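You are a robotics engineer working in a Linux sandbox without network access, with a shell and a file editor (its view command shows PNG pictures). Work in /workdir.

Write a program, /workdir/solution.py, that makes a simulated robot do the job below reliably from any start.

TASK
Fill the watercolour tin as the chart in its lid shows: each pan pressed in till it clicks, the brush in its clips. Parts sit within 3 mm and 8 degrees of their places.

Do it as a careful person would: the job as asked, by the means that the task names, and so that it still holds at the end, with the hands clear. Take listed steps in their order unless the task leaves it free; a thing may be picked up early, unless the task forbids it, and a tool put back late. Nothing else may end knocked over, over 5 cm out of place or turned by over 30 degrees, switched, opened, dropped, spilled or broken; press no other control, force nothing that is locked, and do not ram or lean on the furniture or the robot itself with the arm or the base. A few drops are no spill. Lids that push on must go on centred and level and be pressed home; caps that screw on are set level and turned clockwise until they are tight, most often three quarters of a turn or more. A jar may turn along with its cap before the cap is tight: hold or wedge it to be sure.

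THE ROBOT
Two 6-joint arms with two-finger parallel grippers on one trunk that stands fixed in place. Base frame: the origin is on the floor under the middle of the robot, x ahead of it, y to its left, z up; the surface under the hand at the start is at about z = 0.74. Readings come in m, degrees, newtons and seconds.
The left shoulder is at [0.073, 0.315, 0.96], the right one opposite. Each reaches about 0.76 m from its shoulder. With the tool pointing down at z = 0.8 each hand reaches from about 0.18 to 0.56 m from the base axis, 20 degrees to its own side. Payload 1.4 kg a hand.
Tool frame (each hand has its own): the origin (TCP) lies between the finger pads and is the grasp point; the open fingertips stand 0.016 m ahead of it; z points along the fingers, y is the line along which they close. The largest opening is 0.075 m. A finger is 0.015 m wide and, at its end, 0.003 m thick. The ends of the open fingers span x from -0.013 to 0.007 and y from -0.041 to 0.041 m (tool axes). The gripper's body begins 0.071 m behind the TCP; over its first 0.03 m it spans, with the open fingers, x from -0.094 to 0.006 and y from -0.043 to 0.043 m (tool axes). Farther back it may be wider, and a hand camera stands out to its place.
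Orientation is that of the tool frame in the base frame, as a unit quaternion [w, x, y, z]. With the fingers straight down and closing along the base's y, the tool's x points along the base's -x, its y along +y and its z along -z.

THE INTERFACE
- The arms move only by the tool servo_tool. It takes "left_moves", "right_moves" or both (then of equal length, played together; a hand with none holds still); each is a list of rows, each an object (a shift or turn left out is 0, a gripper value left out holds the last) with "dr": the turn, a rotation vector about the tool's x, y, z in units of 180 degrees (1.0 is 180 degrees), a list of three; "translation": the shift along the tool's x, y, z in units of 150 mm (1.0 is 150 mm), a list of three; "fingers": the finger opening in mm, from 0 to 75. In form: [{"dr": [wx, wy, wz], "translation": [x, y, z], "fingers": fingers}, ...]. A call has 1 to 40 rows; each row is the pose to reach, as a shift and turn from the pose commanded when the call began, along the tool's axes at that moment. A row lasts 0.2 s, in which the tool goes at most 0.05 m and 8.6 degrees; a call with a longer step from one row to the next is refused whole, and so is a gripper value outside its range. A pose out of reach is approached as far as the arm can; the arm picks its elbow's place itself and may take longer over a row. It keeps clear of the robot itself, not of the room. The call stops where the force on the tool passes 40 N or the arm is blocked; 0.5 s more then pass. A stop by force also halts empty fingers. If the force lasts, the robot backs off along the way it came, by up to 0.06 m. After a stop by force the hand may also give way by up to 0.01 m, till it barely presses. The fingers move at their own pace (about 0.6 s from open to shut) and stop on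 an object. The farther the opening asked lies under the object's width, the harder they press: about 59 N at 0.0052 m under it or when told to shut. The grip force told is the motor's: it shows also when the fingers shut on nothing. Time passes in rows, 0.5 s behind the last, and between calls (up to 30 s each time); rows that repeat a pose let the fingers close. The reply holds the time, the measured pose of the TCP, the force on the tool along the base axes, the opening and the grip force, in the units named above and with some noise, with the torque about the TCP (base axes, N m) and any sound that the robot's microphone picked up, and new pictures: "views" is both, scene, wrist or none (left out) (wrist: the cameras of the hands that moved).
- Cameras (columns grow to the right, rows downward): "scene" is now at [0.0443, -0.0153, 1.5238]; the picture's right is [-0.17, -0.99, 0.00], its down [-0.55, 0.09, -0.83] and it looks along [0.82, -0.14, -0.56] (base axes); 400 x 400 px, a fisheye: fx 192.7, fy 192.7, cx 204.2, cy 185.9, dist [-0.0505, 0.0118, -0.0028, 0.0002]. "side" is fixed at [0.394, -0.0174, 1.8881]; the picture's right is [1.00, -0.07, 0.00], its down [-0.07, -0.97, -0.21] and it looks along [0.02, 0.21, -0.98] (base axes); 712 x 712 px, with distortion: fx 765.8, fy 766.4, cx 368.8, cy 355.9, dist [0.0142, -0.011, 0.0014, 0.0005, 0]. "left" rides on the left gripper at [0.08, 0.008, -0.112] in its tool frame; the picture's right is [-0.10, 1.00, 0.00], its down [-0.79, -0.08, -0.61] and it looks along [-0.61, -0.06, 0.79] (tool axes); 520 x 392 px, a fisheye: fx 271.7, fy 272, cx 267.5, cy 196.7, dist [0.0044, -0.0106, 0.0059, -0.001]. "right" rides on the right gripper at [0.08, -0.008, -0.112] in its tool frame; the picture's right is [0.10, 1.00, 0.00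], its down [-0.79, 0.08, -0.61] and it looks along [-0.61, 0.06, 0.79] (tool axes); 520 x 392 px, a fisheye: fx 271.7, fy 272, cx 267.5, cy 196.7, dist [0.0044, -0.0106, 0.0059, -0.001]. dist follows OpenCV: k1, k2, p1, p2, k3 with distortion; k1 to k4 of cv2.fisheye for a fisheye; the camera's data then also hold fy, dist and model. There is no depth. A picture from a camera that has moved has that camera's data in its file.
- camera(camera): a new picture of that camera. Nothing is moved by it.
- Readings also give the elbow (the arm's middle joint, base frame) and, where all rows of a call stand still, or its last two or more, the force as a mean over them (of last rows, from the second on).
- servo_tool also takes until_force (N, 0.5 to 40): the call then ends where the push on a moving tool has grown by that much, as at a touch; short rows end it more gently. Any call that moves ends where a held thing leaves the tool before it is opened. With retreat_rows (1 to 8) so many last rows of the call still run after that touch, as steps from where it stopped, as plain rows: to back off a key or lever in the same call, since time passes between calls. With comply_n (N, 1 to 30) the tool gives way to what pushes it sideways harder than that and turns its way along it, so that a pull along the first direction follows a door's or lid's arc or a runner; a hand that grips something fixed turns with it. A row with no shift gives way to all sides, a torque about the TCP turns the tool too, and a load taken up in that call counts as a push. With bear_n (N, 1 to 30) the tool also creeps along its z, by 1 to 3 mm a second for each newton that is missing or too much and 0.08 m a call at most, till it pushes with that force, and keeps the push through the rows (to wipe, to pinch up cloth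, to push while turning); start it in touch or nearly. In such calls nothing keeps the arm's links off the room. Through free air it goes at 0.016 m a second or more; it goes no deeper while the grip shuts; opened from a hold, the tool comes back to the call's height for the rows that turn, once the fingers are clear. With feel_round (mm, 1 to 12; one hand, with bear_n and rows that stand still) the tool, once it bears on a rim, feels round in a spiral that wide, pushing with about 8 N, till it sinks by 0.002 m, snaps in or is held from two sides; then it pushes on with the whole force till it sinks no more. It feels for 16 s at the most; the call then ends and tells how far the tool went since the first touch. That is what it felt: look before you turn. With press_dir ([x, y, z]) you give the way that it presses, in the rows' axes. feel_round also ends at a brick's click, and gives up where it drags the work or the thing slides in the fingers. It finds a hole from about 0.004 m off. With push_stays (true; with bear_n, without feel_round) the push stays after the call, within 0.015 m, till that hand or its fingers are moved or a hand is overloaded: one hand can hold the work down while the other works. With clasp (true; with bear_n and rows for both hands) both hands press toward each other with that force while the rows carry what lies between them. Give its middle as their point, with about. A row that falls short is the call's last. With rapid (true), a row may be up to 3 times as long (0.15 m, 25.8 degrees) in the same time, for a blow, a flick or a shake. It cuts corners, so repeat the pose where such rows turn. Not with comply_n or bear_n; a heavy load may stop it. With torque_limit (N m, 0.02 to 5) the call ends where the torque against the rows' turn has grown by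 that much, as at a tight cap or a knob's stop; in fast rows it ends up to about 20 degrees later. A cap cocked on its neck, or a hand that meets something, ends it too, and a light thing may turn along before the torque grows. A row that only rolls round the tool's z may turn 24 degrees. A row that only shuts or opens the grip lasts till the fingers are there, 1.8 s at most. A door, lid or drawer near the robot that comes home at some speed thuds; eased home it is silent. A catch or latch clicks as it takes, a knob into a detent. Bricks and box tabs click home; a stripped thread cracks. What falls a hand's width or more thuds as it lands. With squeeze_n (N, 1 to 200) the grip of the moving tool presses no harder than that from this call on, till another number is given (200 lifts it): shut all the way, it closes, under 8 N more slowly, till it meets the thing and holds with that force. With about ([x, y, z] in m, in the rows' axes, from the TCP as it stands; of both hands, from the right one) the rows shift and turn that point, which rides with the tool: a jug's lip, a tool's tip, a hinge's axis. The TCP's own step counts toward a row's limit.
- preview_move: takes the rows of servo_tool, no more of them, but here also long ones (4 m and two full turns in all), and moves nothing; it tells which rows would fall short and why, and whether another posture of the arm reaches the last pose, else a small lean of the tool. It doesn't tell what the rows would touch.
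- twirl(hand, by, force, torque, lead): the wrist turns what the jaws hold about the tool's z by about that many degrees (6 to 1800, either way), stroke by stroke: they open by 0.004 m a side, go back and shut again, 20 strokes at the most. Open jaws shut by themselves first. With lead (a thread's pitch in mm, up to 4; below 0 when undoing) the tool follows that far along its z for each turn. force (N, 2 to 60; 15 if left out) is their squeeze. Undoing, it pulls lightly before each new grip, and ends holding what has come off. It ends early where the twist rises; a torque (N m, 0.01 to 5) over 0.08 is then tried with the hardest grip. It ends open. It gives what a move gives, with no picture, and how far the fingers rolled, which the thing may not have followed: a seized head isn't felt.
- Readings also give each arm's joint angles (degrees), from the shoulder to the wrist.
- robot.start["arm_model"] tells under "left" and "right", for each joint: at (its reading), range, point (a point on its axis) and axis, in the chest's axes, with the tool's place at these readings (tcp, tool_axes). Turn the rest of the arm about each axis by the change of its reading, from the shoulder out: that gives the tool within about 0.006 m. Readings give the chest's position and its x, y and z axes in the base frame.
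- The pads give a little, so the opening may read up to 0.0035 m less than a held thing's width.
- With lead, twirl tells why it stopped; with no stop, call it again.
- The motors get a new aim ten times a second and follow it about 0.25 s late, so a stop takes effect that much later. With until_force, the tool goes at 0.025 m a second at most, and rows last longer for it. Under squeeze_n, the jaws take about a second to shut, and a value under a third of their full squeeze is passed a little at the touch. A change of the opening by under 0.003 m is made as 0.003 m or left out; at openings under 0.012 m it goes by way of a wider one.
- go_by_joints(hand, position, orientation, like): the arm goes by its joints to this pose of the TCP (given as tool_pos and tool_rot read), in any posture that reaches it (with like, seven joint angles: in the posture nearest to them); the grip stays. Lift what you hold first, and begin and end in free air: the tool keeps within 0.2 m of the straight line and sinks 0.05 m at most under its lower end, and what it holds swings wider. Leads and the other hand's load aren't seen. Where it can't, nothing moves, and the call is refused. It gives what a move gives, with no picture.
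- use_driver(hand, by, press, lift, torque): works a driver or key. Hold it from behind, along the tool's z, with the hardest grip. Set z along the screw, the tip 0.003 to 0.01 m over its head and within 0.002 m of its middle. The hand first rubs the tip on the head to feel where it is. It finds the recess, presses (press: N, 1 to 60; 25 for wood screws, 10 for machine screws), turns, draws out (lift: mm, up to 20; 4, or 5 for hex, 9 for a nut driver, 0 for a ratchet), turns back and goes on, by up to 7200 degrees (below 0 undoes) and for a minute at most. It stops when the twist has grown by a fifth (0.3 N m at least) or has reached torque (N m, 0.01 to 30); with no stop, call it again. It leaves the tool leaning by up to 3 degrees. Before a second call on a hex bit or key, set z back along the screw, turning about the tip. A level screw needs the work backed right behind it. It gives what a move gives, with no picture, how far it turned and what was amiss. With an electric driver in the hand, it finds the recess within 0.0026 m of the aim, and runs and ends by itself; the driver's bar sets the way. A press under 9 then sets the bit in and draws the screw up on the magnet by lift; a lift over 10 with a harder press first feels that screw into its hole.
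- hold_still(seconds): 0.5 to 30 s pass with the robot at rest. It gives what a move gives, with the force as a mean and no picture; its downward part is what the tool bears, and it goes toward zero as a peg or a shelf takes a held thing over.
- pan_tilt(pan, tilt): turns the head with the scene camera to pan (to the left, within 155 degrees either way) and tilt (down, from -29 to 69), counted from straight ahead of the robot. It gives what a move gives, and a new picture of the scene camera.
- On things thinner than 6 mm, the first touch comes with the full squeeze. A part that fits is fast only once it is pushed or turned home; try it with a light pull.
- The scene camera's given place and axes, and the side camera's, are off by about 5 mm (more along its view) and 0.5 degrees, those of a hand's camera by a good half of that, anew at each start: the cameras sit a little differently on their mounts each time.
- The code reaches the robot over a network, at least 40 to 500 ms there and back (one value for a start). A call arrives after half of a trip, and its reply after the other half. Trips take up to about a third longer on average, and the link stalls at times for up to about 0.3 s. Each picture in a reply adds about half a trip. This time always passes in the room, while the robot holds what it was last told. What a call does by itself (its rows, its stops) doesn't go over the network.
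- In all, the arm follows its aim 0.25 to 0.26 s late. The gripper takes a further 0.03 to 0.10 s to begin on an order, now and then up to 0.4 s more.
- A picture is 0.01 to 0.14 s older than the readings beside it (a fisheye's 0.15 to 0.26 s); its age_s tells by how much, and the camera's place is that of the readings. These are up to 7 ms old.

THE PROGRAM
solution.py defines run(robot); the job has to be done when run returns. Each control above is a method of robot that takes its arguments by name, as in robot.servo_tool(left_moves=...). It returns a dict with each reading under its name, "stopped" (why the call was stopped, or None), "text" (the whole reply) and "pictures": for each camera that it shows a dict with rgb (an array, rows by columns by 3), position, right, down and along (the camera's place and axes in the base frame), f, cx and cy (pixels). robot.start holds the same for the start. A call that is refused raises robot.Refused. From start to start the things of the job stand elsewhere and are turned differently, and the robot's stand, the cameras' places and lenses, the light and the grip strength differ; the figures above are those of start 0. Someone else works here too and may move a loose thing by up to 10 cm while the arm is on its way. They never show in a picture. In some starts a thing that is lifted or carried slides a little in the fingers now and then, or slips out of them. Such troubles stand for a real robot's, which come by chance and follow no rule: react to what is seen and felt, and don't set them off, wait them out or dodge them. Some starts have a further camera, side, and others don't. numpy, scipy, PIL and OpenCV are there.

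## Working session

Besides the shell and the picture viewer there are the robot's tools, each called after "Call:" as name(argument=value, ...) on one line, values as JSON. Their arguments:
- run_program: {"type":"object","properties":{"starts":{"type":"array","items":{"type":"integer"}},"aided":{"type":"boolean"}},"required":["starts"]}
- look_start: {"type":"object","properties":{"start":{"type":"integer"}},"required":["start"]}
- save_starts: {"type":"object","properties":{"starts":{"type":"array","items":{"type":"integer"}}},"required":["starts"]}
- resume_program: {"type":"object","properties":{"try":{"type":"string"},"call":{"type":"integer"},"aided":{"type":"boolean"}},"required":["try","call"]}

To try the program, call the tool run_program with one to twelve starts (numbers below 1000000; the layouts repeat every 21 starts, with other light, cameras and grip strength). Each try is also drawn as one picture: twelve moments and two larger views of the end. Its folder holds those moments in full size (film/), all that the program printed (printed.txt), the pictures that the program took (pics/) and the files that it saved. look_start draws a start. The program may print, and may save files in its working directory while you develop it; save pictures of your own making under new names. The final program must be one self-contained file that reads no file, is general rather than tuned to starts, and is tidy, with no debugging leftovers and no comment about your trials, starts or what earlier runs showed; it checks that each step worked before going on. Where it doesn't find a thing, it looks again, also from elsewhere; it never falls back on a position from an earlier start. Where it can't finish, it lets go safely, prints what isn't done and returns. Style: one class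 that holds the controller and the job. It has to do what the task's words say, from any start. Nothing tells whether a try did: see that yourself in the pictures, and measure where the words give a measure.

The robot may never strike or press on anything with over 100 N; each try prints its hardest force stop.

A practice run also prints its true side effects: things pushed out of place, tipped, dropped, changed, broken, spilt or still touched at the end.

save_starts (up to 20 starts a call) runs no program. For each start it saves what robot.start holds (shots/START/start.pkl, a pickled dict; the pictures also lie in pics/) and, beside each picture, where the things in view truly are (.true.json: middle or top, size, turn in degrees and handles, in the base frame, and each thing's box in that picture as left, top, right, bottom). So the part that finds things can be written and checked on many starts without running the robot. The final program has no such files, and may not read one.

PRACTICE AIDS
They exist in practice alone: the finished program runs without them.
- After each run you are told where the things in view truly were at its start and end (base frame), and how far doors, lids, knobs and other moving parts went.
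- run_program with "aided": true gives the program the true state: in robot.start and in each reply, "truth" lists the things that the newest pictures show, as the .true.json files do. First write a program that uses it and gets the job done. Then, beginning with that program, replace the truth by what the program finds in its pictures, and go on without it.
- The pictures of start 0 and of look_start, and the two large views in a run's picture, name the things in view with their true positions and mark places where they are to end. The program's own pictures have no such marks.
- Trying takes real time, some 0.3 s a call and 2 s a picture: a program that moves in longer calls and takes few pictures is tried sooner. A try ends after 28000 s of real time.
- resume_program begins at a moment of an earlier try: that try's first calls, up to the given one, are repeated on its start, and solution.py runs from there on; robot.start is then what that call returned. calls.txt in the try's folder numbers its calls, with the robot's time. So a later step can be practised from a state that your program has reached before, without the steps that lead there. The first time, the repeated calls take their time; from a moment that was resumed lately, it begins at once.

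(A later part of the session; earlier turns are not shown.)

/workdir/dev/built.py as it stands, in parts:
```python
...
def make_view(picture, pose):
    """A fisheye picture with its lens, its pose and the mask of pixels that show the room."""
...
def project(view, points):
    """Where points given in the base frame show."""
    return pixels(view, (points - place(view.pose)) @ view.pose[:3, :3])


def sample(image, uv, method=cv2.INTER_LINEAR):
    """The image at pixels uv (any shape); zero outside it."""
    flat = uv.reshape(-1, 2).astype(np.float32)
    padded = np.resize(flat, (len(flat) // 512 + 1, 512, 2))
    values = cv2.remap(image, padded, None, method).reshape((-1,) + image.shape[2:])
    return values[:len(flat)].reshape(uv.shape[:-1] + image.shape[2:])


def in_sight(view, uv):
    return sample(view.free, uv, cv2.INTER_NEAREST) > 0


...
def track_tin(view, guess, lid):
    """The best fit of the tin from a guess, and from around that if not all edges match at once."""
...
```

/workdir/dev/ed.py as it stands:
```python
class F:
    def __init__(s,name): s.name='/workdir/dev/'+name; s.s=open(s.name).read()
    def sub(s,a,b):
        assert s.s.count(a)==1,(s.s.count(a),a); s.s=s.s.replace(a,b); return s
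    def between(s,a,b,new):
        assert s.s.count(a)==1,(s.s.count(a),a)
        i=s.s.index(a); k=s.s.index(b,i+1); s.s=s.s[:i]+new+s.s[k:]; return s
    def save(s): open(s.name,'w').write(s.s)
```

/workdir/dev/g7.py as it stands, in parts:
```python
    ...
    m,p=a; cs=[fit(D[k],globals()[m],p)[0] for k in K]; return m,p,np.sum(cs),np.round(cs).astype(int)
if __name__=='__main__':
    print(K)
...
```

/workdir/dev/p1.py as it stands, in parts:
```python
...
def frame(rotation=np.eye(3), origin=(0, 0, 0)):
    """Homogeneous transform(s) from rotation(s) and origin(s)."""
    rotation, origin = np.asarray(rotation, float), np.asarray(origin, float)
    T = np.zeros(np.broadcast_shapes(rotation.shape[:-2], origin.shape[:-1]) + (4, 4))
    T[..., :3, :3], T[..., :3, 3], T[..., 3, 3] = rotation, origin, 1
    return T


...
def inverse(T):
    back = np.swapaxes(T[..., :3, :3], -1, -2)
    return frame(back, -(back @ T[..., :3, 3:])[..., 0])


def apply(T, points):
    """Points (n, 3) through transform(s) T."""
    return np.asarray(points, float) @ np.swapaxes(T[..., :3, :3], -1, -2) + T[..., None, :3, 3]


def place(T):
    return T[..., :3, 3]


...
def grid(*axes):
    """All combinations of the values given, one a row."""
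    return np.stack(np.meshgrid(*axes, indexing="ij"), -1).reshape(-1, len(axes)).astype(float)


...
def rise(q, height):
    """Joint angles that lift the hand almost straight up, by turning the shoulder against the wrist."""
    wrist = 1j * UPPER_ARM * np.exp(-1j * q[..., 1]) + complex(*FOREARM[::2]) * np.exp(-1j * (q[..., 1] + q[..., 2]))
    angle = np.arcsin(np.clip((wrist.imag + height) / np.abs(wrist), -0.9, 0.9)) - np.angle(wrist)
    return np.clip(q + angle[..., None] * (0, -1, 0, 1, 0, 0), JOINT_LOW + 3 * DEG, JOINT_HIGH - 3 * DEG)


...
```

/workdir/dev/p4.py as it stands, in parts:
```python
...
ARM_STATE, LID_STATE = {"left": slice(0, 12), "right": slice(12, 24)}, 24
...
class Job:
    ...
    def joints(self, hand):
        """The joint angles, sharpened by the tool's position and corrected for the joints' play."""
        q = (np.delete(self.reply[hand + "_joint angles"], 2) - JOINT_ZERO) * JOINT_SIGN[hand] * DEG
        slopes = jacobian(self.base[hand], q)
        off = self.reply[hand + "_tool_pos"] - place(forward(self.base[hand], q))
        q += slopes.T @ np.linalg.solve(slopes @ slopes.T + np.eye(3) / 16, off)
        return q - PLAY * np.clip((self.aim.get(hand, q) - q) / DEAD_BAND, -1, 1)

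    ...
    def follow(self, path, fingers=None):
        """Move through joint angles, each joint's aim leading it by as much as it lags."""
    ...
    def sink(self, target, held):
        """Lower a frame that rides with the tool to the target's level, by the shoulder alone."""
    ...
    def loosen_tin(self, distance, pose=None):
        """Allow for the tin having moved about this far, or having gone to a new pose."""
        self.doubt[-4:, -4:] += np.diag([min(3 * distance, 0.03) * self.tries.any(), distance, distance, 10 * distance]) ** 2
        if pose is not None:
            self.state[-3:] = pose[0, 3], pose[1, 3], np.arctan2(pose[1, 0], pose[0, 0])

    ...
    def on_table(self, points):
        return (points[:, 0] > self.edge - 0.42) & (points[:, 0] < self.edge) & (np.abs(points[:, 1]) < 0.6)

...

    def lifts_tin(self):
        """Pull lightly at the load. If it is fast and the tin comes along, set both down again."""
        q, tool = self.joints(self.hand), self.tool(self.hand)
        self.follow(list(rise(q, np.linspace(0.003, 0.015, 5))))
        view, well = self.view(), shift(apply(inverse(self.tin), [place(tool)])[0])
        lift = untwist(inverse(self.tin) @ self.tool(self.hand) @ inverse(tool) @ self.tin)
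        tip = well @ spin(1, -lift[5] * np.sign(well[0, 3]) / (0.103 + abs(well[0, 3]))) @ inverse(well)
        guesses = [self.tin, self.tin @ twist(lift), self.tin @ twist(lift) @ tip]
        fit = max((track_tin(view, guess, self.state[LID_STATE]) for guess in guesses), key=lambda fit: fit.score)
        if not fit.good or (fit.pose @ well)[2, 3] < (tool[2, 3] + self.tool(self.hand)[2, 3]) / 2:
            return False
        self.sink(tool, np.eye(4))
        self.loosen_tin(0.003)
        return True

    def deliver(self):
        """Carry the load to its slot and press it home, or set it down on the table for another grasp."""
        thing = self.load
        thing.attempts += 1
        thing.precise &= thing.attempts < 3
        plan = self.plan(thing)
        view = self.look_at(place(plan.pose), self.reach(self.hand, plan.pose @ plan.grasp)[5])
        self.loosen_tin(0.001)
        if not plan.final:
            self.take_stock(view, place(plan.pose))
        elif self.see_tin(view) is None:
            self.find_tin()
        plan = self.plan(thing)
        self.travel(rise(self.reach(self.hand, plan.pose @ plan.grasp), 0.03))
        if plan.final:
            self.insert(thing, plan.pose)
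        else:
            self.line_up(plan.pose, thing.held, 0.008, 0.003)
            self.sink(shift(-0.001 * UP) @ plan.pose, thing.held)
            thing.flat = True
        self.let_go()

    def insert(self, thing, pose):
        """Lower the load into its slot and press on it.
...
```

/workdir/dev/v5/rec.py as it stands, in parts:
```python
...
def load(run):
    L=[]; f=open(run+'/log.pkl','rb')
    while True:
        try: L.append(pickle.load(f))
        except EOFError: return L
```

```bash
cd /workdir/dev; python - <<'E'
from ed import F
f=F('p4.py')
f.between('    def lifts_tin(self):','    def deliver(self):','''    def lifts_tin(self):
        """Pull lightly at the load. If it is fast and does not come away from the tin, ease off again."""
        q, tool = self.joints(self.hand), self.tool(self.hand)
        self.follow(list(rise(q, np.linspace(0.003, 0.018, 5))))
        view, spot = self.view(), apply(inverse(self.tin), [place(tool)])
        guesses = self.tin, self.tool(self.hand) @ inverse(tool) @ self.tin
        fit = max((track_tin(view, guess, self.state[LID_STATE]) for guess in guesses), key=lambda fit: fit.score)
        if self.tool(self.hand)[2, 3] - apply(fit.pose if fit.good else self.tin, spot)[0, 2] > 0.005:
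            return False
        self.sink(tool, np.eye(4))
        self.loosen_tin(0.003)
        return True

''')
f.sub('(np.abs(points[:, 1]) < 0.6)','(np.abs(points[:, 1]) < 0.48)')
f.save()
E
cat pm.py; cd ..; python dev/pm.py 035_start106 16 75 420 1
```

```text
import sys,glob,cv2,numpy as np,json
run,a,b=sys.argv[1],int(sys.argv[2]),int(sys.argv[3]); w=int(sys.argv[4]) if len(sys.argv)>4 else 320; step=int(sys.argv[5]) if len(sys.argv)>5 else 1
fs=sorted((int(f.split('/')[-1].split('_')[0]),f) for f in glob.glob(f'/workdir/runs/{run}/pics/*.png'))
ims=[]
for n,f in [x for x in fs if a<=x[0]<=b][::step]:
    im=cv2.resize(cv2.imread(f),(w,int(w*392/520)),interpolation=cv2.INTER_AREA); p=json.load(open(f[:-3]+'json'))['position']
    cv2.putText(im,f.split('/')[-1][:-4]+' %d %d %d'%tuple(np.array(p)*1e3),(3,14),0,.45,(255,0,255),1); ims.append(im)
cols=1600//w
while len(ims)%cols: ims.append(np.zeros_like(ims[0]))
cv2.imwrite('/workdir/dev/m1.png',np.vstack([np.hstack(ims[i:i+cols]) for i in range(0,len(ims),cols)]))
```

View /workdir/dev/m1.png

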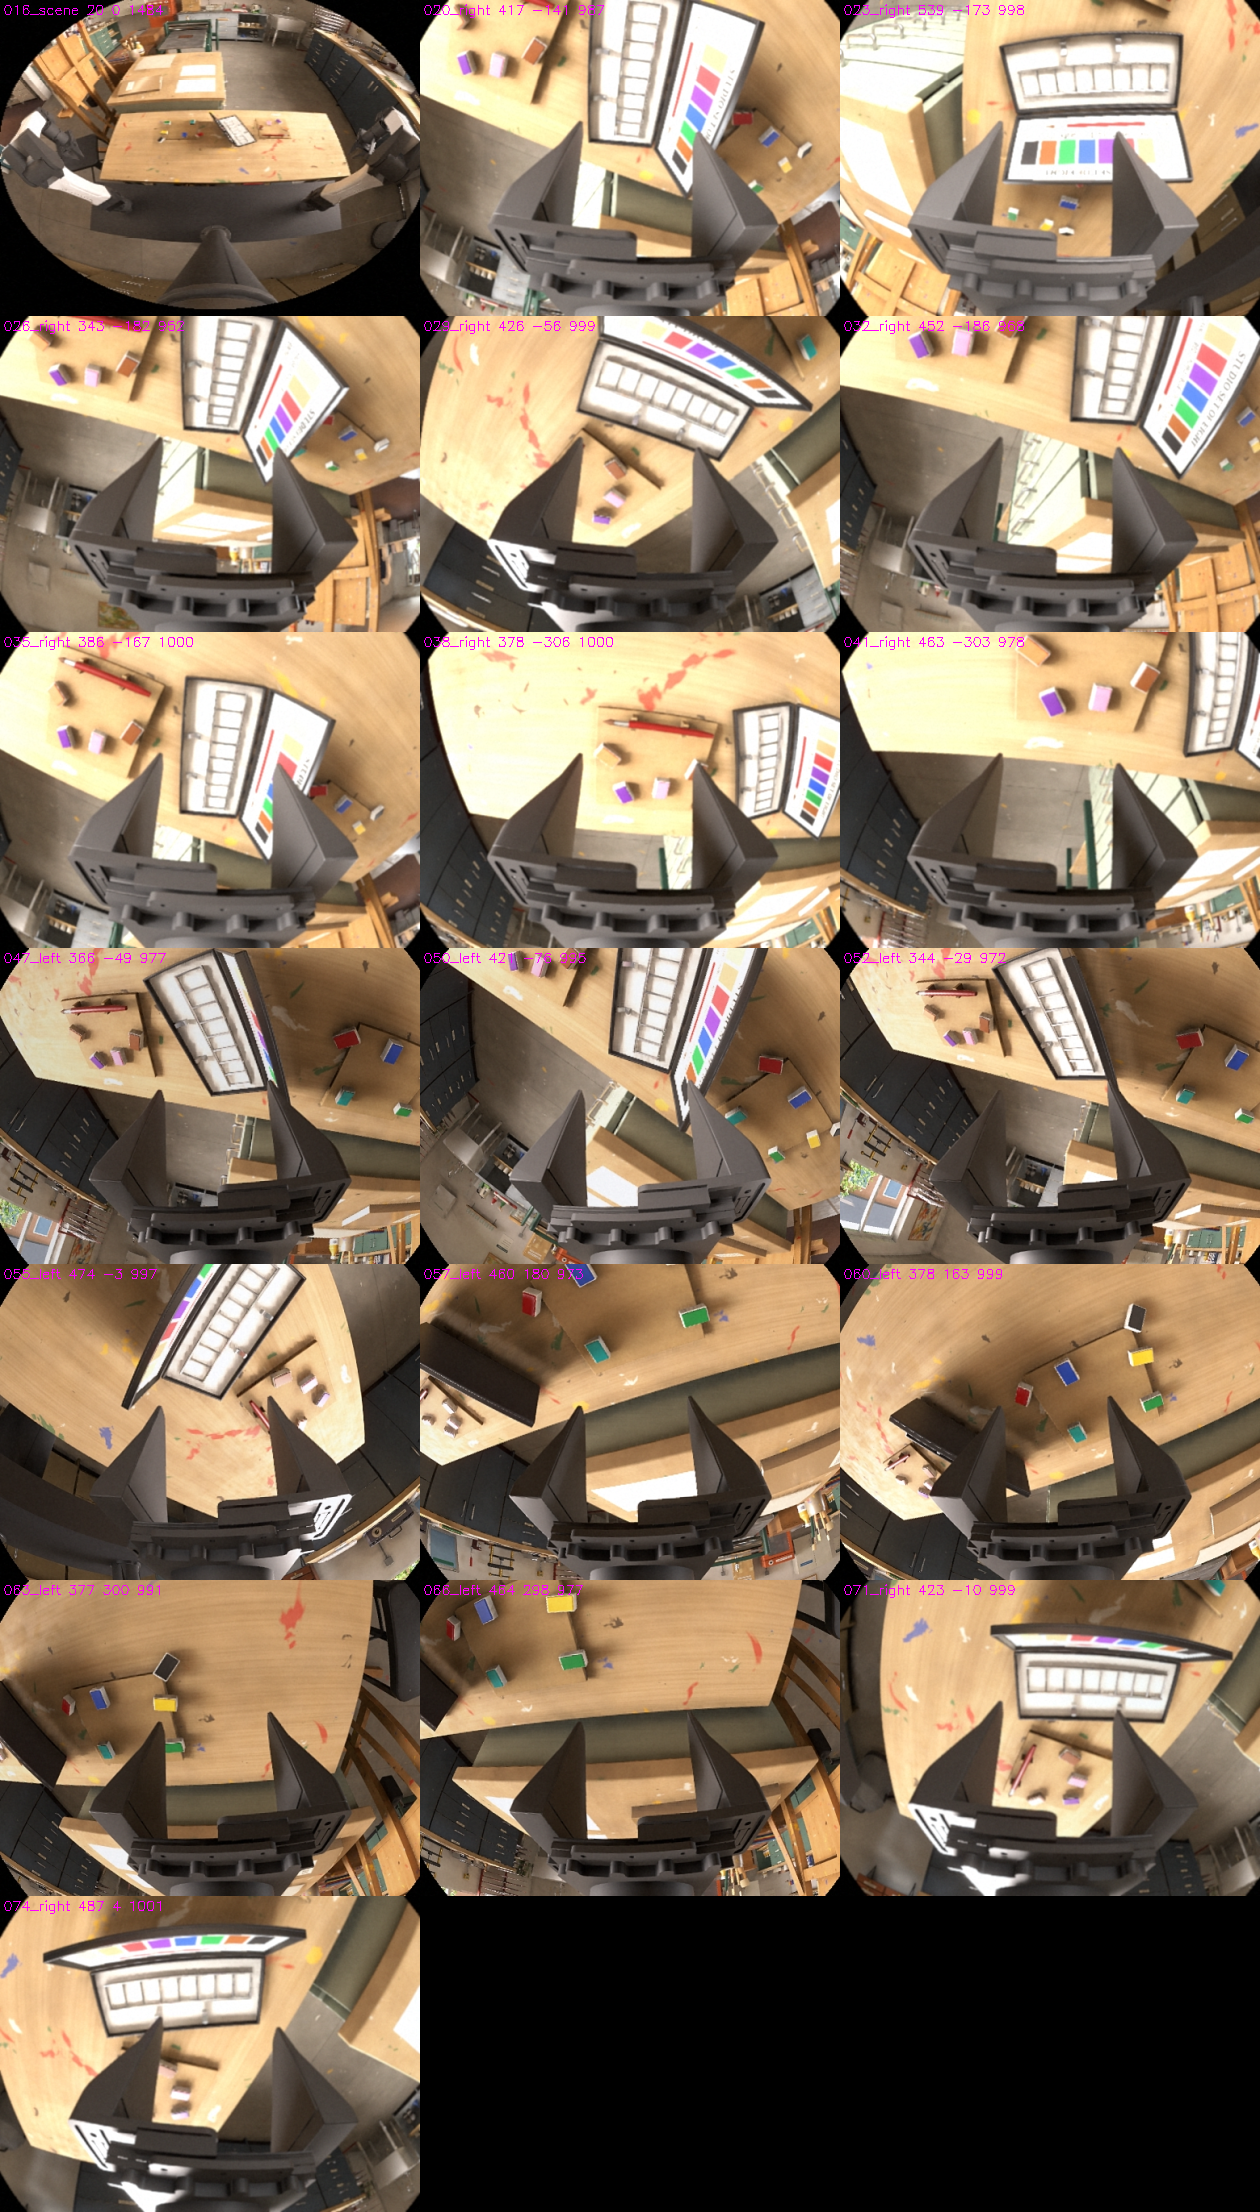

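Call:
save_starts(starts=[200,201,202,203,204,205,206,207,208,209,210,211,212,213,214,215,216,217,218,219])

```text
shots/200: start.pkl, pics/000_scene.true.json, pics/000_right.true.json, pics/000_left.true.json, pics/000_side.true.json
shots/201: start.pkl, pics/000_scene.true.json, pics/000_right.true.json, pics/000_left.true.json, pics/000_side.true.json
shots/202: start.pkl, pics/000_scene.true.json, pics/000_right.true.json, pics/000_left.true.json, pics/000_side.true.json
shots/203: start.pkl, pics/000_scene.true.json, pics/000_right.true.json, pics/000_left.true.json, pics/000_side.true.json
shots/204: start.pkl, pics/000_scene.true.json, pics/000_right.true.json, pics/000_left.true.json, pics/000_side.true.json
shots/205: start.pkl, pics/000_scene.true.json, pics/000_right.true.json, pics/000_left.true.json, pics/000_side.true.json
shots/206: start.pkl, pics/000_scene.true.json, pics/000_right.true.json, pics/000_left.true.json, pics/000_side.true.json
shots/207: start.pkl, pics/000_scene.true.json, pics/000_right.true.json, pics/000_left.true.json, pics/000_side.true.json
shots/208: start.pkl, pics/000_scene.true.json, pics/000_right.true.json, pics/000_left.true.json, pics/000_side.true.json
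shots/209: start.pkl, pics/000_scene.true.json, pics/000_right.true.json, pics/000_left.true.json, pics/000_side.true.json
shots/210: start.pkl, pics/000_scene.true.json, pics/000_right.true.json, pics/000_left.true.json, pics/000_side.true.json
shots/211: start.pkl, pics/000_scene.true.json, pics/000_right.true.json, pics/000_left.true.json, pics/000_side.true.json
shots/212: start.pkl, pics/000_scene.true.json, pics/000_right.true.json, pics/000_left.true.json, pics/000_side.true.json
shots/213: start.pkl, pics/000_scene.true.json, pics/000_right.true.json, pics/000_left.true.json, pics/000_side.true.json
shots/214: start.pkl, pics/000_scene.true.json, pics/000_right.true.json, pics/000_left.true.json, pics/000_side.true.json
shots/215: start.pkl, pics/000_scene.true.json, pics/000_right.true.json, pics/000_left.true.json, pics/000_side.true.json
shots/216: start.pkl, pics/000_scene.true.json, pics/000_right.true.json, pics/000_left.true.json, pics/000_side.true.json
shots/217: start.pkl, pics/000_scene.true.json, pics/000_right.true.json, pics/000_left.true.json, pics/000_side.true.json
shots/218: start.pkl, pics/000_scene.true.json, pics/000_right.true.json, pics/000_left.true.json, pics/000_side.true.json
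shots/219: start.pkl, pics/000_scene.true.json, pics/000_right.true.json, pics/000_left.true.json, pics/000_side.true.json
```

```bash
cd /workdir; ls shots/200 shots/200/pics; cat shots/200/pics/000_right.json | head -c 900; echo; head -c 700 shots/200/pics/000_scene.true.json; ls runs | sed 's/_start/ /' | awk '{print $2}' | sort -n | uniq | wc -l; du -sh runs; df -h . | tail -1
```

```text
shots/200:
pics
start.pkl

shots/200/pics:
000_left.json
000_left.png
000_left.true.json
000_right.json
000_right.png
000_right.true.json
000_scene.json
000_scene.png
000_scene.true.json
000_side.json
000_side.png
000_side.true.json
{"position": [0.2857, -0.4647, 1.0643], "right": [-0.0816, 0.9964, -0.025], "down": [0.781, 0.0795, 0.6194], "along": [0.6191, 0.031, -0.7847], "f": 271.7, "cx": 267.5, "cy": 196.7, "fy": 272.0, "dist": [0.0044, -0.0106, 0.0059, -0.001], "model": "fisheye", "age_s": 0.252}
{"time_s": 0.0, "things": [{"name": "watercolour tin", "centre": [0.477, 0.053, 0.746], "size": [0.206, 0.092, 0.013], "yaw": -13.0, "tilt": 0, "foot_top_z": [0.74, 0.753], "box": [175, 126, 207, 168]}, {"name": "travel brush", "centre": [0.426, -0.17, 0.762], "size": [0.132, 0.009, 0.009], "yaw": -90.0, "tilt": 2, "foot_top_z": [0.757, 0.767], "box": [227, 153, 256, 156]}, {"name": "gamboge pan", "centre": [0.553, 0.334, 0.751], "size": [0.019, 0.03, 0.012], "yaw": 8.0, "tilt": 21, "foot_top_z": [0.74, 0.763]}, {"name": "cadmium pan", "centre": [0.474, -0.253, 0.751], "size": [0.019, 0.03, 0.012], "yaw": -55.0, "tilt": 23, "foot_top_z": [0.739, 0.763]}, {"name": "crimson pan", "centre": [0.55
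5.2G	runs
/dev/vda        252G  7.5G   74G  10% /
```

Call:
save_starts(starts=[220,221,222,223,224,225,226,227,228,229,230,231,232,233,234,235,236,237,238,239])

```text
shots/220: start.pkl, pics/000_scene.true.json, pics/000_right.true.json, pics/000_left.true.json, pics/000_side.true.json
shots/221: start.pkl, pics/000_scene.true.json, pics/000_right.true.json, pics/000_left.true.json, pics/000_side.true.json
shots/222: start.pkl, pics/000_scene.true.json, pics/000_right.true.json, pics/000_left.true.json, pics/000_side.true.json
shots/223: start.pkl, pics/000_scene.true.json, pics/000_right.true.json, pics/000_left.true.json, pics/000_side.true.json
shots/224: start.pkl, pics/000_scene.true.json, pics/000_right.true.json, pics/000_left.true.json, pics/000_side.true.json
shots/225: start.pkl, pics/000_scene.true.json, pics/000_right.true.json, pics/000_left.true.json, pics/000_side.true.json
shots/226: start.pkl, pics/000_scene.true.json, pics/000_right.true.json, pics/000_left.true.json, pics/000_side.true.json
shots/227: start.pkl, pics/000_scene.true.json, pics/000_right.true.json, pics/000_left.true.json, pics/000_side.true.json
shots/228: start.pkl, pics/000_scene.true.json, pics/000_right.true.json, pics/000_left.true.json, pics/000_side.true.json
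shots/229: start.pkl, pics/000_scene.true.json, pics/000_right.true.json, pics/000_left.true.json, pics/000_side.true.json
shots/230: start.pkl, pics/000_scene.true.json, pics/000_right.true.json, pics/000_left.true.json, pics/000_side.true.json
shots/231: start.pkl, pics/000_scene.true.json, pics/000_right.true.json, pics/000_left.true.json, pics/000_side.true.json
shots/232: start.pkl, pics/000_scene.true.json, pics/000_right.true.json, pics/000_left.true.json, pics/000_side.true.json
shots/233: start.pkl, pics/000_scene.true.json, pics/000_right.true.json, pics/000_left.true.json, pics/000_side.true.json
shots/234: start.pkl, pics/000_scene.true.json, pics/000_right.true.json, pics/000_left.true.json, pics/000_side.true.json
shots/235: start.pkl, pics/000_scene.true.json, pics/000_right.true.json, pics/000_left.true.json, pics/000_side.true.json
shots/236: start.pkl, pics/000_scene.true.json, pics/000_right.true.json, pics/000_left.true.json, pics/000_side.true.json
shots/237: start.pkl, pics/000_scene.true.json, pics/000_right.true.json, pics/000_left.true.json, pics/000_side.true.json
shots/238: start.pkl, pics/000_scene.true.json, pics/000_right.true.json, pics/000_left.true.json, pics/000_side.true.json
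shots/239: start.pkl, pics/000_scene.true.json, pics/000_right.true.json, pics/000_left.true.json, pics/000_side.true.json
```

Call:
save_starts(starts=[240,241,242,243,244,245,246,247,248,249,250,251,252,253,254,255,256,257,258,259])

```text
shots/240: start.pkl, pics/000_scene.true.json, pics/000_right.true.json, pics/000_left.true.json, pics/000_side.true.json
shots/241: start.pkl, pics/000_scene.true.json, pics/000_right.true.json, pics/000_left.true.json, pics/000_side.true.json
shots/242: start.pkl, pics/000_scene.true.json, pics/000_right.true.json, pics/000_left.true.json, pics/000_side.true.json
shots/243: start.pkl, pics/000_scene.true.json, pics/000_right.true.json, pics/000_left.true.json, pics/000_side.true.json
shots/244: start.pkl, pics/000_scene.true.json, pics/000_right.true.json, pics/000_left.true.json, pics/000_side.true.json
shots/245: start.pkl, pics/000_scene.true.json, pics/000_right.true.json, pics/000_left.true.json, pics/000_side.true.json
shots/246: start.pkl, pics/000_scene.true.json, pics/000_right.true.json, pics/000_left.true.json, pics/000_side.true.json
shots/247: start.pkl, pics/000_scene.true.json, pics/000_right.true.json, pics/000_left.true.json, pics/000_side.true.json
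shots/248: start.pkl, pics/000_scene.true.json, pics/000_right.true.json, pics/000_left.true.json, pics/000_side.true.json
shots/249: start.pkl, pics/000_scene.true.json, pics/000_right.true.json, pics/000_left.true.json, pics/000_side.true.json
shots/250: start.pkl, pics/000_scene.true.json, pics/000_right.true.json, pics/000_left.true.json, pics/000_side.true.json
shots/251: start.pkl, pics/000_scene.true.json, pics/000_right.true.json, pics/000_left.true.json, pics/000_side.true.json
shots/252: start.pkl, pics/000_scene.true.json, pics/000_right.true.json, pics/000_left.true.json, pics/000_side.true.json
shots/253: start.pkl, pics/000_scene.true.json, pics/000_right.true.json, pics/000_left.true.json, pics/000_side.true.json
shots/254: start.pkl, pics/000_scene.true.json, pics/000_right.true.json, pics/000_left.true.json, pics/000_side.true.json
shots/255: start.pkl, pics/000_scene.true.json, pics/000_right.true.json, pics/000_left.true.json, pics/000_side.true.json
shots/256: start.pkl, pics/000_scene.true.json, pics/000_right.true.json, pics/000_left.true.json, pics/000_side.true.json
shots/257: start.pkl, pics/000_scene.true.json, pics/000_right.true.json, pics/000_left.true.json, pics/000_side.true.json
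shots/258: start.pkl, pics/000_scene.true.json, pics/000_right.true.json, pics/000_left.true.json, pics/000_side.true.json
shots/259: start.pkl, pics/000_scene.true.json, pics/000_right.true.json, pics/000_left.true.json, pics/000_side.true.json
```

```bash
cd /workdir/dev; cat > l1.py <<'E'
import glob,json,cv2,numpy as np,os,sys
from p4 import *
def load(f):
    d=json.load(open(f[:-3]+'json')); d['rgb']=cv2.imread(f)[...,::-1].copy()
    return make_view(d,frame(Rotation.from_matrix(np.array([d['right'],d['down'],d['along']]).T).as_matrix(),d['position']))
if __name__=='__main__':
  seen={}
  for f in glob.glob('/workdir/shots/*/pics/000_scene.png'): seen[int(f.split('/')[3])]=f
  for f in glob.glob('/workdir/runs/*/pics/000_scene.png'): seen.setdefault(int(f.split('/')[3].split('start')[1]),f)
  rows=[]
  for n,f in seen.items():
    v=load(f); pts=grid(np.linspace(.33,.6,12),np.linspace(-.4,.4,30),[TABLE]); uv=project(v,pts); c=sample(v.rgb,uv).astype(float)[in_sight(v,uv)]
    w=c[c[:,0]>c[:,2]*1.1+10]
    rows.append((np.quantile(w[:,1],.9),n,np.median(w,0),np.quantile(w[:,1],.1),f))
  rows.sort(key=lambda r:-r[0]); print(len(rows))
  for r in rows[:16]+rows[-6:]: print(r[1],r[0],r[2],r[3])
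  ims=[]
  for r in rows[:15]+rows[-5:]:
    v=load(r[4]); pts=grid(np.linspace(.75,.25,160),np.linspace(.5,-.5,320),[TABLE]); im=sample(v.rgb,project(v,pts)).reshape(160,320,3)[...,::-1].copy()
    cv2.putText(im,str(r[1]),(3,14),0,.5,(255,0,255),1); ims.append(im)
  cv2.imwrite('m1.png',np.vstack([np.hstack(ims[i:i+4]) for i in range(0,20,4)]))
E
python l1.py
```

```text
128
15 246.0 [254. 211. 147.] 171.0
29 222.0 [219. 175. 116.] 132.6
106 221.0 [225. 173. 120.] 89.0
24 219.0 [236.  184.  123.5] 137.0
66 218.60000000000002 [219. 168. 114.] 121.0
1001 218.0 [233. 171. 114.] 73.0
1003 214.0 [236. 187. 125.] 111.2
107 214.0 [195. 146.  95.] 94.80000000000001
258 214.0 [225. 187. 134.] 106.4
239 212.0 [228. 173. 115.] 136.1
58 209.0 [232.  180.  126.5] 102.0
245 208.0 [214.5 157.  104. ] 76.0
238 208.0 [219.  176.5 121. ] 88.0
9 207.5 [214.5 173.  123. ] 125.0
227 207.0 [191. 151. 101.] 49.900000000000006
255 205.0 [223.5 170.5 114. ] 120.5
203 139.0 [156. 114.  73.] 47.0
1 135.0 [149. 115.  78.] 87.2
214 134.3 [152. 109.  68.] 84.0
10 134.0 [145. 104.  67.] 44.0
47 131.0 [151. 111.  69.] 90.0
5 125.0 [141. 106.  67.] 87.6
```

View /workdir/dev/m1.png

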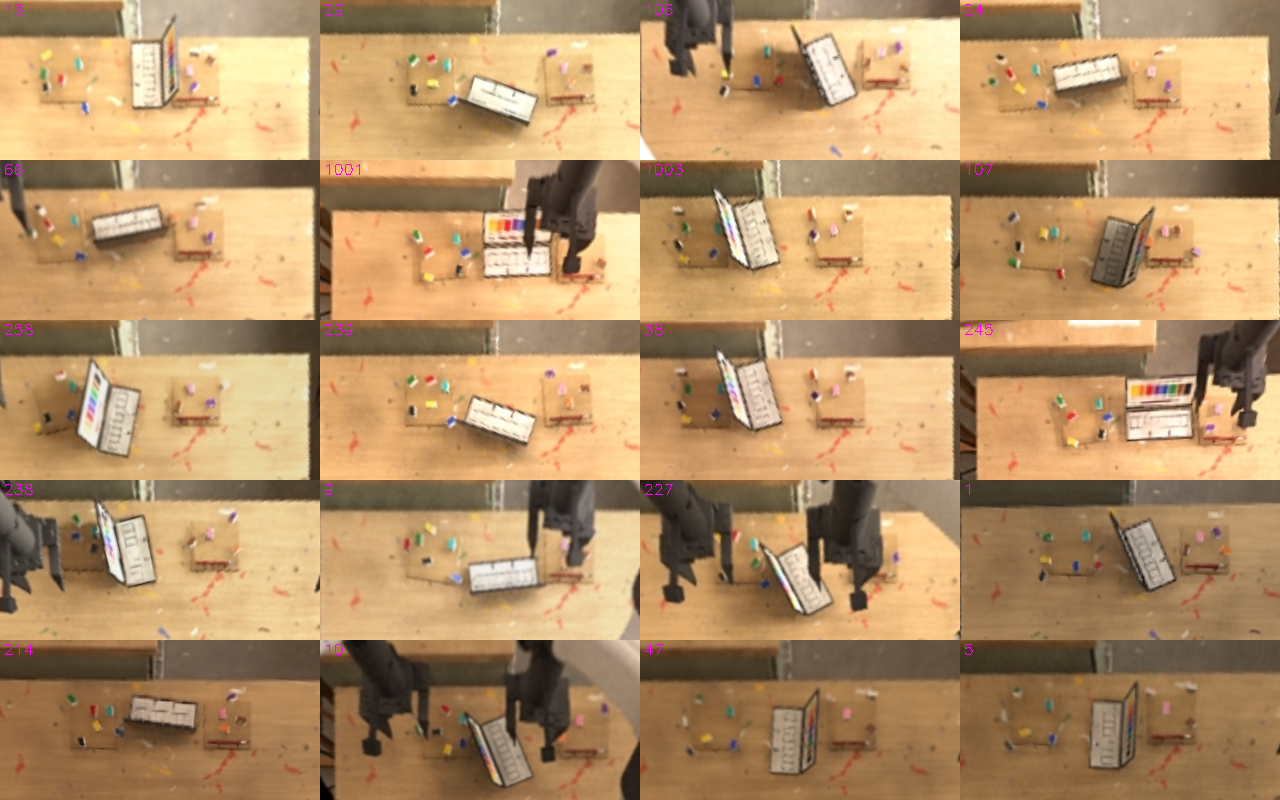

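```bash
cd /workdir; cat > solution.py <<'E'
import sys,os; sys.path.insert(0,'/workdir/dev'); os.environ['OPENBLAS_NUM_THREADS']='1'
import dbg
dbg.LIMIT=10
def run(robot): dbg.run(robot)
E
```

```text
(no output)
```

Call:
run_program(starts=[106,258,238,227,15,1003,245], aided=true)

```text
start 106: the program ran to its end; ended at 198 s after 72 calls; force stops 0; side effects: none; picture: runs/042_start106/film.png
truly, at the start (base frame, m): watercolour tin middle [0.519, -0.097, 0.746], turned 23.0 degrees; travel brush middle [0.476, -0.27, 0.762], turned -90.0 degrees; gamboge pan middle [0.503, 0.223, 0.754], turned 170.0 degrees; cadmium pan middle [0.524, -0.328, 0.754], turned 145.0 degrees; crimson pan middle [0.485, 0.064, 0.751], turned -137.0 degrees; mauve pan middle [0.582, -0.302, 0.754], turned -59.0 degrees; cobalt pan middle [0.482, 0.13, 0.754], turned -88.0 degrees; viridian pan middle [0.575, 0.218, 0.754], turned 1.0 degrees; umber pan middle [0.533, -0.208, 0.754], turned -104.0 degrees; lampblack pan middle [0.456, 0.234, 0.75], turned -133.0 degrees; pan board middle [0.538, 0.15, 0.744], turned -90.0 degrees; turquoise pan middle [0.575, 0.1, 0.754], turned -90.0 degrees; watercolour tin lid middle [0.492, -0.032, 0.795], turned to 112.0 degrees (shut 0.0, open 112.0); brush board middle [0.538, -0.27, 0.751], turned -90.0 degrees; rose pan middle [0.568, -0.251, 0.754], turned -90.0 degrees
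truly, at the end (base frame, m): watercolour tin middle [0.519, -0.097, 0.746], turned 23.0 degrees; travel brush middle [0.476, -0.27, 0.762], turned -90.0 degrees; gamboge pan middle [0.503, 0.223, 0.754], turned 170.0 degrees; cadmium pan middle [0.524, -0.328, 0.754], turned 145.0 degrees; crimson pan middle [0.485, 0.064, 0.751], turned -137.0 degrees; mauve pan middle [0.582, -0.302, 0.754], turned -59.0 degrees; cobalt pan middle [0.482, 0.13, 0.754], turned -88.0 degrees; viridian pan middle [0.575, 0.218, 0.754], turned 1.0 degrees; umber pan middle [0.533, -0.208, 0.754], turned -104.0 degrees; lampblack pan middle [0.456, 0.234, 0.75], turned -133.0 degrees; brush board middle [0.538, -0.27, 0.751], turned -90.0 degrees; rose pan middle [0.568, -0.251, 0.754], turned -90.0 degrees
truly, parts that move: watercolour tin lid turns from 0 (shut) to 112 (open) degrees: 112 at the start, 112 to 112 on the way, 112 at the end
seated [] tries [0 0 0 0 0 0 0 0 0]

start 258: the program ran to its end; ended at 133 s after 54 calls; force stops 0; side effects: none; picture: runs/042_start258/film.png
truly, at the start (base frame, m): watercolour tin middle [0.426, 0.117, 0.746], turned -12.0 degrees; travel brush middle [0.426, -0.12, 0.762], turned -90.0 degrees; gamboge pan middle [0.406, 0.371, 0.746], turned -64.0 degrees; cadmium pan middle [0.533, -0.205, 0.751], turned 40.0 degrees; crimson pan middle [0.566, 0.298, 0.75], turned -165.0 degrees; mauve pan middle [0.475, -0.161, 0.754], turned 6.0 degrees; cobalt pan middle [0.441, 0.263, 0.754], turned -107.0 degrees; viridian pan middle [0.467, 0.22, 0.754], turned 78.0 degrees; umber pan middle [0.466, -0.063, 0.754], turned 73.0 degrees; lampblack pan middle [0.431, 0.334, 0.754], turned -75.0 degrees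; watercolour tin lid middle [0.441, 0.186, 0.795], turned to 112.0 degrees (shut 0.0, open 112.0); pan board middle [0.48, 0.296, 0.744], turned -75.0 degrees; turquoise pan middle [0.529, 0.257, 0.754], turned -75.0 degrees; brush board middle [0.488, -0.12, 0.751], turned -90.0 degrees; rose pan middle [0.518, -0.101, 0.754], turned -90.0 degrees
truly, at the end (base frame, m): watercolour tin middle [0.426, 0.117, 0.746], turned -12.0 degrees; travel brush middle [0.426, -0.12, 0.762], turned -90.0 degrees; gamboge pan middle [0.406, 0.371, 0.746], turned -64.0 degrees; cadmium pan middle [0.533, -0.205, 0.751], turned 40.0 degrees; crimson pan middle [0.566, 0.298, 0.75], turned -165.0 degrees; mauve pan middle [0.475, -0.161, 0.754], turned 6.0 degrees; cobalt pan middle [0.441, 0.263, 0.754], turned -107.0 degrees; viridian pan middle [0.467, 0.22, 0.754], turned 78.0 degrees; umber pan middle [0.466, -0.063, 0.754], turned 73.0 degrees; lampblack pan middle [0.431, 0.334, 0.754], turned -75.0 degrees; pan board middle [0.48, 0.296, 0.744], turned -75.0 degrees; watercolour tin lid middle [0.441, 0.186, 0.795], turned to 112.0 degrees (shut 0.0, open 112.0); turquoise pan middle [0.529, 0.257, 0.754], turned -75.0 degrees
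truly, parts that move: watercolour tin lid turns from 0 (shut) to 112 (open) degrees: 112 at the start, 112 to 112 on the way, 112 at the end
seated [] tries [0 0 0 0 0 0 0 0 0]

start 238: the program ran to its end; ended at 176 s after 69 calls; force stops 0; side effects: none; picture: runs/042_start238/film.png
truly, at the start (base frame, m): watercolour tin middle [0.52, 0.076, 0.746], turned 11.0 degrees; travel brush middle [0.476, -0.17, 0.762], turned -90.0 degrees; gamboge pan middle [0.448, 0.31, 0.746], turned -173.0 degrees; cadmium pan middle [0.522, -0.23, 0.754], turned 43.0 degrees; crimson pan middle [0.52, 0.335, 0.746], turned 89.0 degrees; mauve pan middle [0.622, -0.222, 0.751], turned -122.0 degrees; cobalt pan middle [0.558, 0.256, 0.754], turned -159.0 degrees; viridian pan middle [0.611, 0.255, 0.754], turned 132.0 degrees; umber pan middle [0.544, -0.096, 0.754], turned 47.0 degrees; lampblack pan middle [0.522, 0.202, 0.754], turned -108.0 degrees; watercolour tin lid middle [0.507, 0.146, 0.795], turned to 112.0 degrees (shut 0.0, open 112.0); pan board middle [0.538, 0.25, 0.744], turned -90.0 degrees; turquoise pan middle [0.575, 0.2, 0.754], turned -90.0 degrees; brush board middle [0.538, -0.17, 0.751], turned -90.0 degrees; rose pan middle [0.568, -0.151, 0.754], turned -90.0 degrees
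truly, at the end (base frame, m): watercolour tin middle [0.52, 0.076, 0.746], turned 11.0 degrees; travel brush middle [0.476, -0.17, 0.762], turned -90.0 degrees; gamboge pan middle [0.448, 0.31, 0.746], turned -173.0 degrees; cadmium pan middle [0.522, -0.23, 0.754], turned 43.0 degrees; crimson pan middle [0.52, 0.335, 0.746], turned 89.0 degrees; mauve pan middle [0.622, -0.222, 0.751], turned -122.0 degrees; cobalt pan middle [0.558, 0.256, 0.754], turned -159.0 degrees; viridian pan middle [0.611, 0.255, 0.754], turned 132.0 degrees; umber pan middle [0.544, -0.096, 0.754], turned 47.0 degrees; lampblack pan middle [0.522, 0.202, 0.754], turned -108.0 degrees; pan board middle [0.538, 0.25, 0.744], turned -90.0 degrees
truly, parts that move: watercolour tin lid turns from 0 (shut) to 112 (open) degrees: 112 at the start, 112 to 112 on the way, 112 at the end
seated [] tries [0 0 0 0 0 0 0 0 0]

start 227: the program ran to its end; ended at 136 s after 49 calls; force stops 0; side effects: none; picture: runs/042_start227/film.png
truly, at the start (base frame, m): watercolour tin middle [0.422, -0.008, 0.746], turned 28.0 degrees; travel brush middle [0.426, -0.22, 0.762], turned -90.0 degrees; gamboge pan middle [0.547, 0.256, 0.754], turned 130.0 degrees; cadmium pan middle [0.518, -0.163, 0.754], turned -90.0 degrees; crimson pan middle [0.553, 0.208, 0.754], turned 60.0 degrees; mauve pan middle [0.482, -0.285, 0.754], turned 93.0 degrees; cobalt pan middle [0.408, 0.116, 0.75], turned -153.0 degrees; viridian pan middle [0.468, 0.146, 0.754], turned -129.0 degrees; umber pan middle [0.518, -0.239, 0.754], turned -90.0 degrees; lampblack pan middle [0.424, 0.247, 0.754], turned -62.0 degrees; watercolour tin lid middle [0.389, 0.055, 0.795], turned to 112.0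 degrees (shut 0.0, open 112.0); pan board middle [0.488, 0.2, 0.744], turned -90.0 degrees; turquoise pan middle [0.525, 0.15, 0.754], turned -90.0 degrees; brush board middle [0.488, -0.22, 0.751], turned -90.0 degrees; rose pan middle [0.518, -0.201, 0.754], turned -90.0 degrees
truly, at the end (base frame, m): watercolour tin middle [0.422, -0.008, 0.746], turned 28.0 degrees; travel brush middle [0.426, -0.22, 0.762], turned -90.0 degrees; gamboge pan middle [0.547, 0.256, 0.754], turned 130.0 degrees; cadmium pan middle [0.518, -0.163, 0.754], turned -90.0 degrees; crimson pan middle [0.553, 0.208, 0.754], turned 60.0 degrees; mauve pan middle [0.482, -0.285, 0.754], turned 93.0 degrees; cobalt pan middle [0.408, 0.116, 0.75], turned -153.0 degrees; viridian pan middle [0.468, 0.146, 0.754], turned -129.0 degrees; umber pan middle [0.518, -0.239, 0.754], turned -90.0 degrees; lampblack pan middle [0.424, 0.247, 0.754], turned -62.0 degrees; brush board middle [0.488, -0.22, 0.751], turned -90.0 degrees; pan board middle [0.488, 0.2, 0.744], turned -90.0 degrees; rose pan middle [0.518, -0.201, 0.754], turned -90.0 degrees
truly, parts that move: watercolour tin lid turns from 0 (shut) to 112 (open) degrees: 112 at the start, 112 to 112 on the way, 112 at the end
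seated [] tries [0 0 0 0 0 0 0 0 0]

start 15: the program ran to its end; ended at 149 s after 49 calls; force stops 0; side effects: none; picture: runs/042_start15/film.png
truly, at the start (base frame, m): watercolour tin middle [0.51, 0.04, 0.746], turned -178.0 degrees; travel brush middle [0.426, -0.115, 0.762], turned -87.0 degrees; gamboge pan middle [0.562, 0.347, 0.754], turned -149.0 degrees; cadmium pan middle [0.579, -0.109, 0.749], turned 10.0 degrees; crimson pan middle [0.488, 0.303, 0.754], turned -105.0 degrees; mauve pan middle [0.467, -0.104, 0.754], turned -129.0 degrees; cobalt pan middle [0.405, 0.232, 0.746], turned -75.0 degrees; viridian pan middle [0.507, 0.356, 0.754], turned 79.0 degrees; umber pan middle [0.55, -0.157, 0.754], turned -37.0 degrees; lampblack pan middle [0.463, 0.35, 0.754], turned -90.0 degrees; brush board middle [0.488, -0.111, 0.751], turned -87.0 degrees; pan board middle [0.5, 0.3, 0.744], turned -90.0 degrees; rose pan middle [0.517, -0.09, 0.754], turned -87.0 degrees
truly, at the end (base frame, m): watercolour tin middle [0.51, 0.04, 0.746], turned -178.0 degrees; travel brush middle [0.426, -0.115, 0.762], turned -87.0 degrees; gamboge pan middle [0.562, 0.347, 0.754], turned -149.0 degrees; cadmium pan middle [0.579, -0.109, 0.749], turned 10.0 degrees; crimson pan middle [0.488, 0.303, 0.754], turned -105.0 degrees; mauve pan middle [0.467, -0.104, 0.754], turned -129.0 degrees; cobalt pan middle [0.405, 0.232, 0.746], turned -75.0 degrees; viridian pan middle [0.507, 0.356, 0.754], turned 79.0 degrees; umber pan middle [0.55, -0.157, 0.754], turned -37.0 degrees; lampblack pan middle [0.463, 0.35, 0.754], turned -90.0 degrees; pan board middle [0.5, 0.3, 0.744], turned -90.0 degrees; turquoise pan middle [0.537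, 0.25, 0.754], turned -90.0 degrees
truly, parts that move: watercolour tin lid turns from 0 (shut) to 112 (open) degrees: 112 at the start, 112 to 112 on the way, 112 at the end
seated [] tries [0 0 0 0 0 0 0 0 0]

start 1003: the program ran to its end; ended at 137 s after 49 calls; force stops 0; side effects: none; picture: runs/042_start1003/film.png
truly, at the start (base frame, m): watercolour tin middle [0.512, 0.134, 0.746], turned 16.0 degrees; travel brush middle [0.426, -0.12, 0.762], turned -90.0 degrees; gamboge pan middle [0.43, 0.356, 0.754], turned 170.0 degrees; cadmium pan middle [0.57, -0.034, 0.75], turned -80.0 degrees; crimson pan middle [0.583, 0.373, 0.749], turned -3.0 degrees; mauve pan middle [0.504, -0.042, 0.753], turned -48.0 degrees; cobalt pan middle [0.449, 0.264, 0.754], turned 52.0 degrees; viridian pan middle [0.525, 0.35, 0.754], turned -90.0 degrees; umber pan middle [0.568, -0.148, 0.752], turned -81.0 degrees; lampblack pan middle [0.474, 0.373, 0.754], turned -67.0 degrees; brush board middle [0.488, -0.12, 0.751], turned -90.0 degrees; rose pan middle [0.518, -0.101, 0.754], turned -90.0 degrees
truly, at the end (base frame, m): watercolour tin middle [0.512, 0.134, 0.746], turned 16.0 degrees; travel brush middle [0.426, -0.12, 0.762], turned -90.0 degrees; gamboge pan middle [0.43, 0.356, 0.754], turned 170.0 degrees; cadmium pan middle [0.57, -0.034, 0.75], turned -80.0 degrees; crimson pan middle [0.583, 0.373, 0.749], turned -3.0 degrees; mauve pan middle [0.504, -0.042, 0.753], turned -48.0 degrees; cobalt pan middle [0.449, 0.264, 0.754], turned 52.0 degrees; viridian pan middle [0.525, 0.35, 0.754], turned -90.0 degrees; umber pan middle [0.568, -0.148, 0.752], turned -81.0 degrees; lampblack pan middle [0.474, 0.373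, 0.754], turned -67.0 degrees; pan board middle [0.488, 0.3, 0.744], turned -90.0 degrees; watercolour tin lid middle [0.493, 0.202, 0.795], turned to 112.0 degrees (shut 0.0, open 112.0); turquoise pan middle [0.525, 0.25, 0.754], turned -90.0 degrees
truly, parts that move: watercolour tin lid turns from 0 (shut) to 112 (open) degrees: 112 at the start, 112 to 112 on the way, 112 at the end
seated [] tries [0 0 0 0 0 0 0 0 0]

start 245: the program ran to its end; ended at 138 s after 53 calls; force stops 0; side effects: none; picture: runs/042_start245/film.png
truly, at the start (base frame, m): watercolour tin middle [0.427, -0.123, 0.746], turned -88.0 degrees; travel brush middle [0.376, -0.32, 0.762], turned -90.0 degrees; gamboge pan middle [0.37, 0.146, 0.754], turned 161.0 degrees; cadmium pan middle [0.505, -0.26, 0.754], turned 99.0 degrees; crimson pan middle [0.449, 0.148, 0.754], turned 33.0 degrees; mauve pan middle [0.41, -0.276, 0.754], turned -162.0 degrees; cobalt pan middle [0.445, 0.037, 0.754], turned -157.0 degrees; viridian pan middle [0.498, 0.182, 0.754], turned -62.0 degrees; umber pan middle [0.419, -0.379, 0.754], turned 147.0 degrees; lampblack pan middle [0.394, 0.055, 0.754], turned 79.0 degrees; watercolour tin lid middle [0.498, -0.12, 0.795], turned to 112.0 degrees (shut 0.0, open 112.0); rose pan middle [0.468, -0.301, 0.754], turned -90.0 degrees; brush board middle [0.438, -0.32, 0.751], turned -90.0 degrees; turquoise pan middle [0.487, 0.063, 0.754], turned -85.0 degrees; pan board middle [0.446, 0.11, 0.744], turned -85.0 degrees
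truly, at the end (base frame, m): watercolour tin middle [0.427, -0.123, 0.746], turned -88.0 degrees; travel brush middle [0.376, -0.32, 0.762], turned -90.0 degrees; gamboge pan middle [0.37, 0.146, 0.754], turned 161.0 degrees; cadmium pan middle [0.505, -0.26, 0.754], turned 99.0 degrees; crimson pan middle [0.449, 0.148, 0.754], turned 33.0 degrees; mauve pan middle [0.41, -0.276, 0.754], turned -162.0 degrees; cobalt pan middle [0.445, 0.037, 0.754], turned -157.0 degrees; viridian pan middle [0.498, 0.182, 0.754], turned -62.0 degrees; umber pan middle [0.419, -0.379, 0.754], turned 147.0 degrees; lampblack pan middle [0.394, 0.055, 0.754], turned 79.0 degrees; brush board middle [0.438, -0.32, 0.751], turned -90.0 degrees; rose pan middle [0.468, -0.301, 0.754], turned -90.0 degrees
truly, parts that move: watercolour tin lid turns from 0 (shut) to 112 (open) degrees: 112 at the start, 112 to 112 on the way, 112 at the end
seated [] tries [0 0 0 0 0 0 0 0 0]
```

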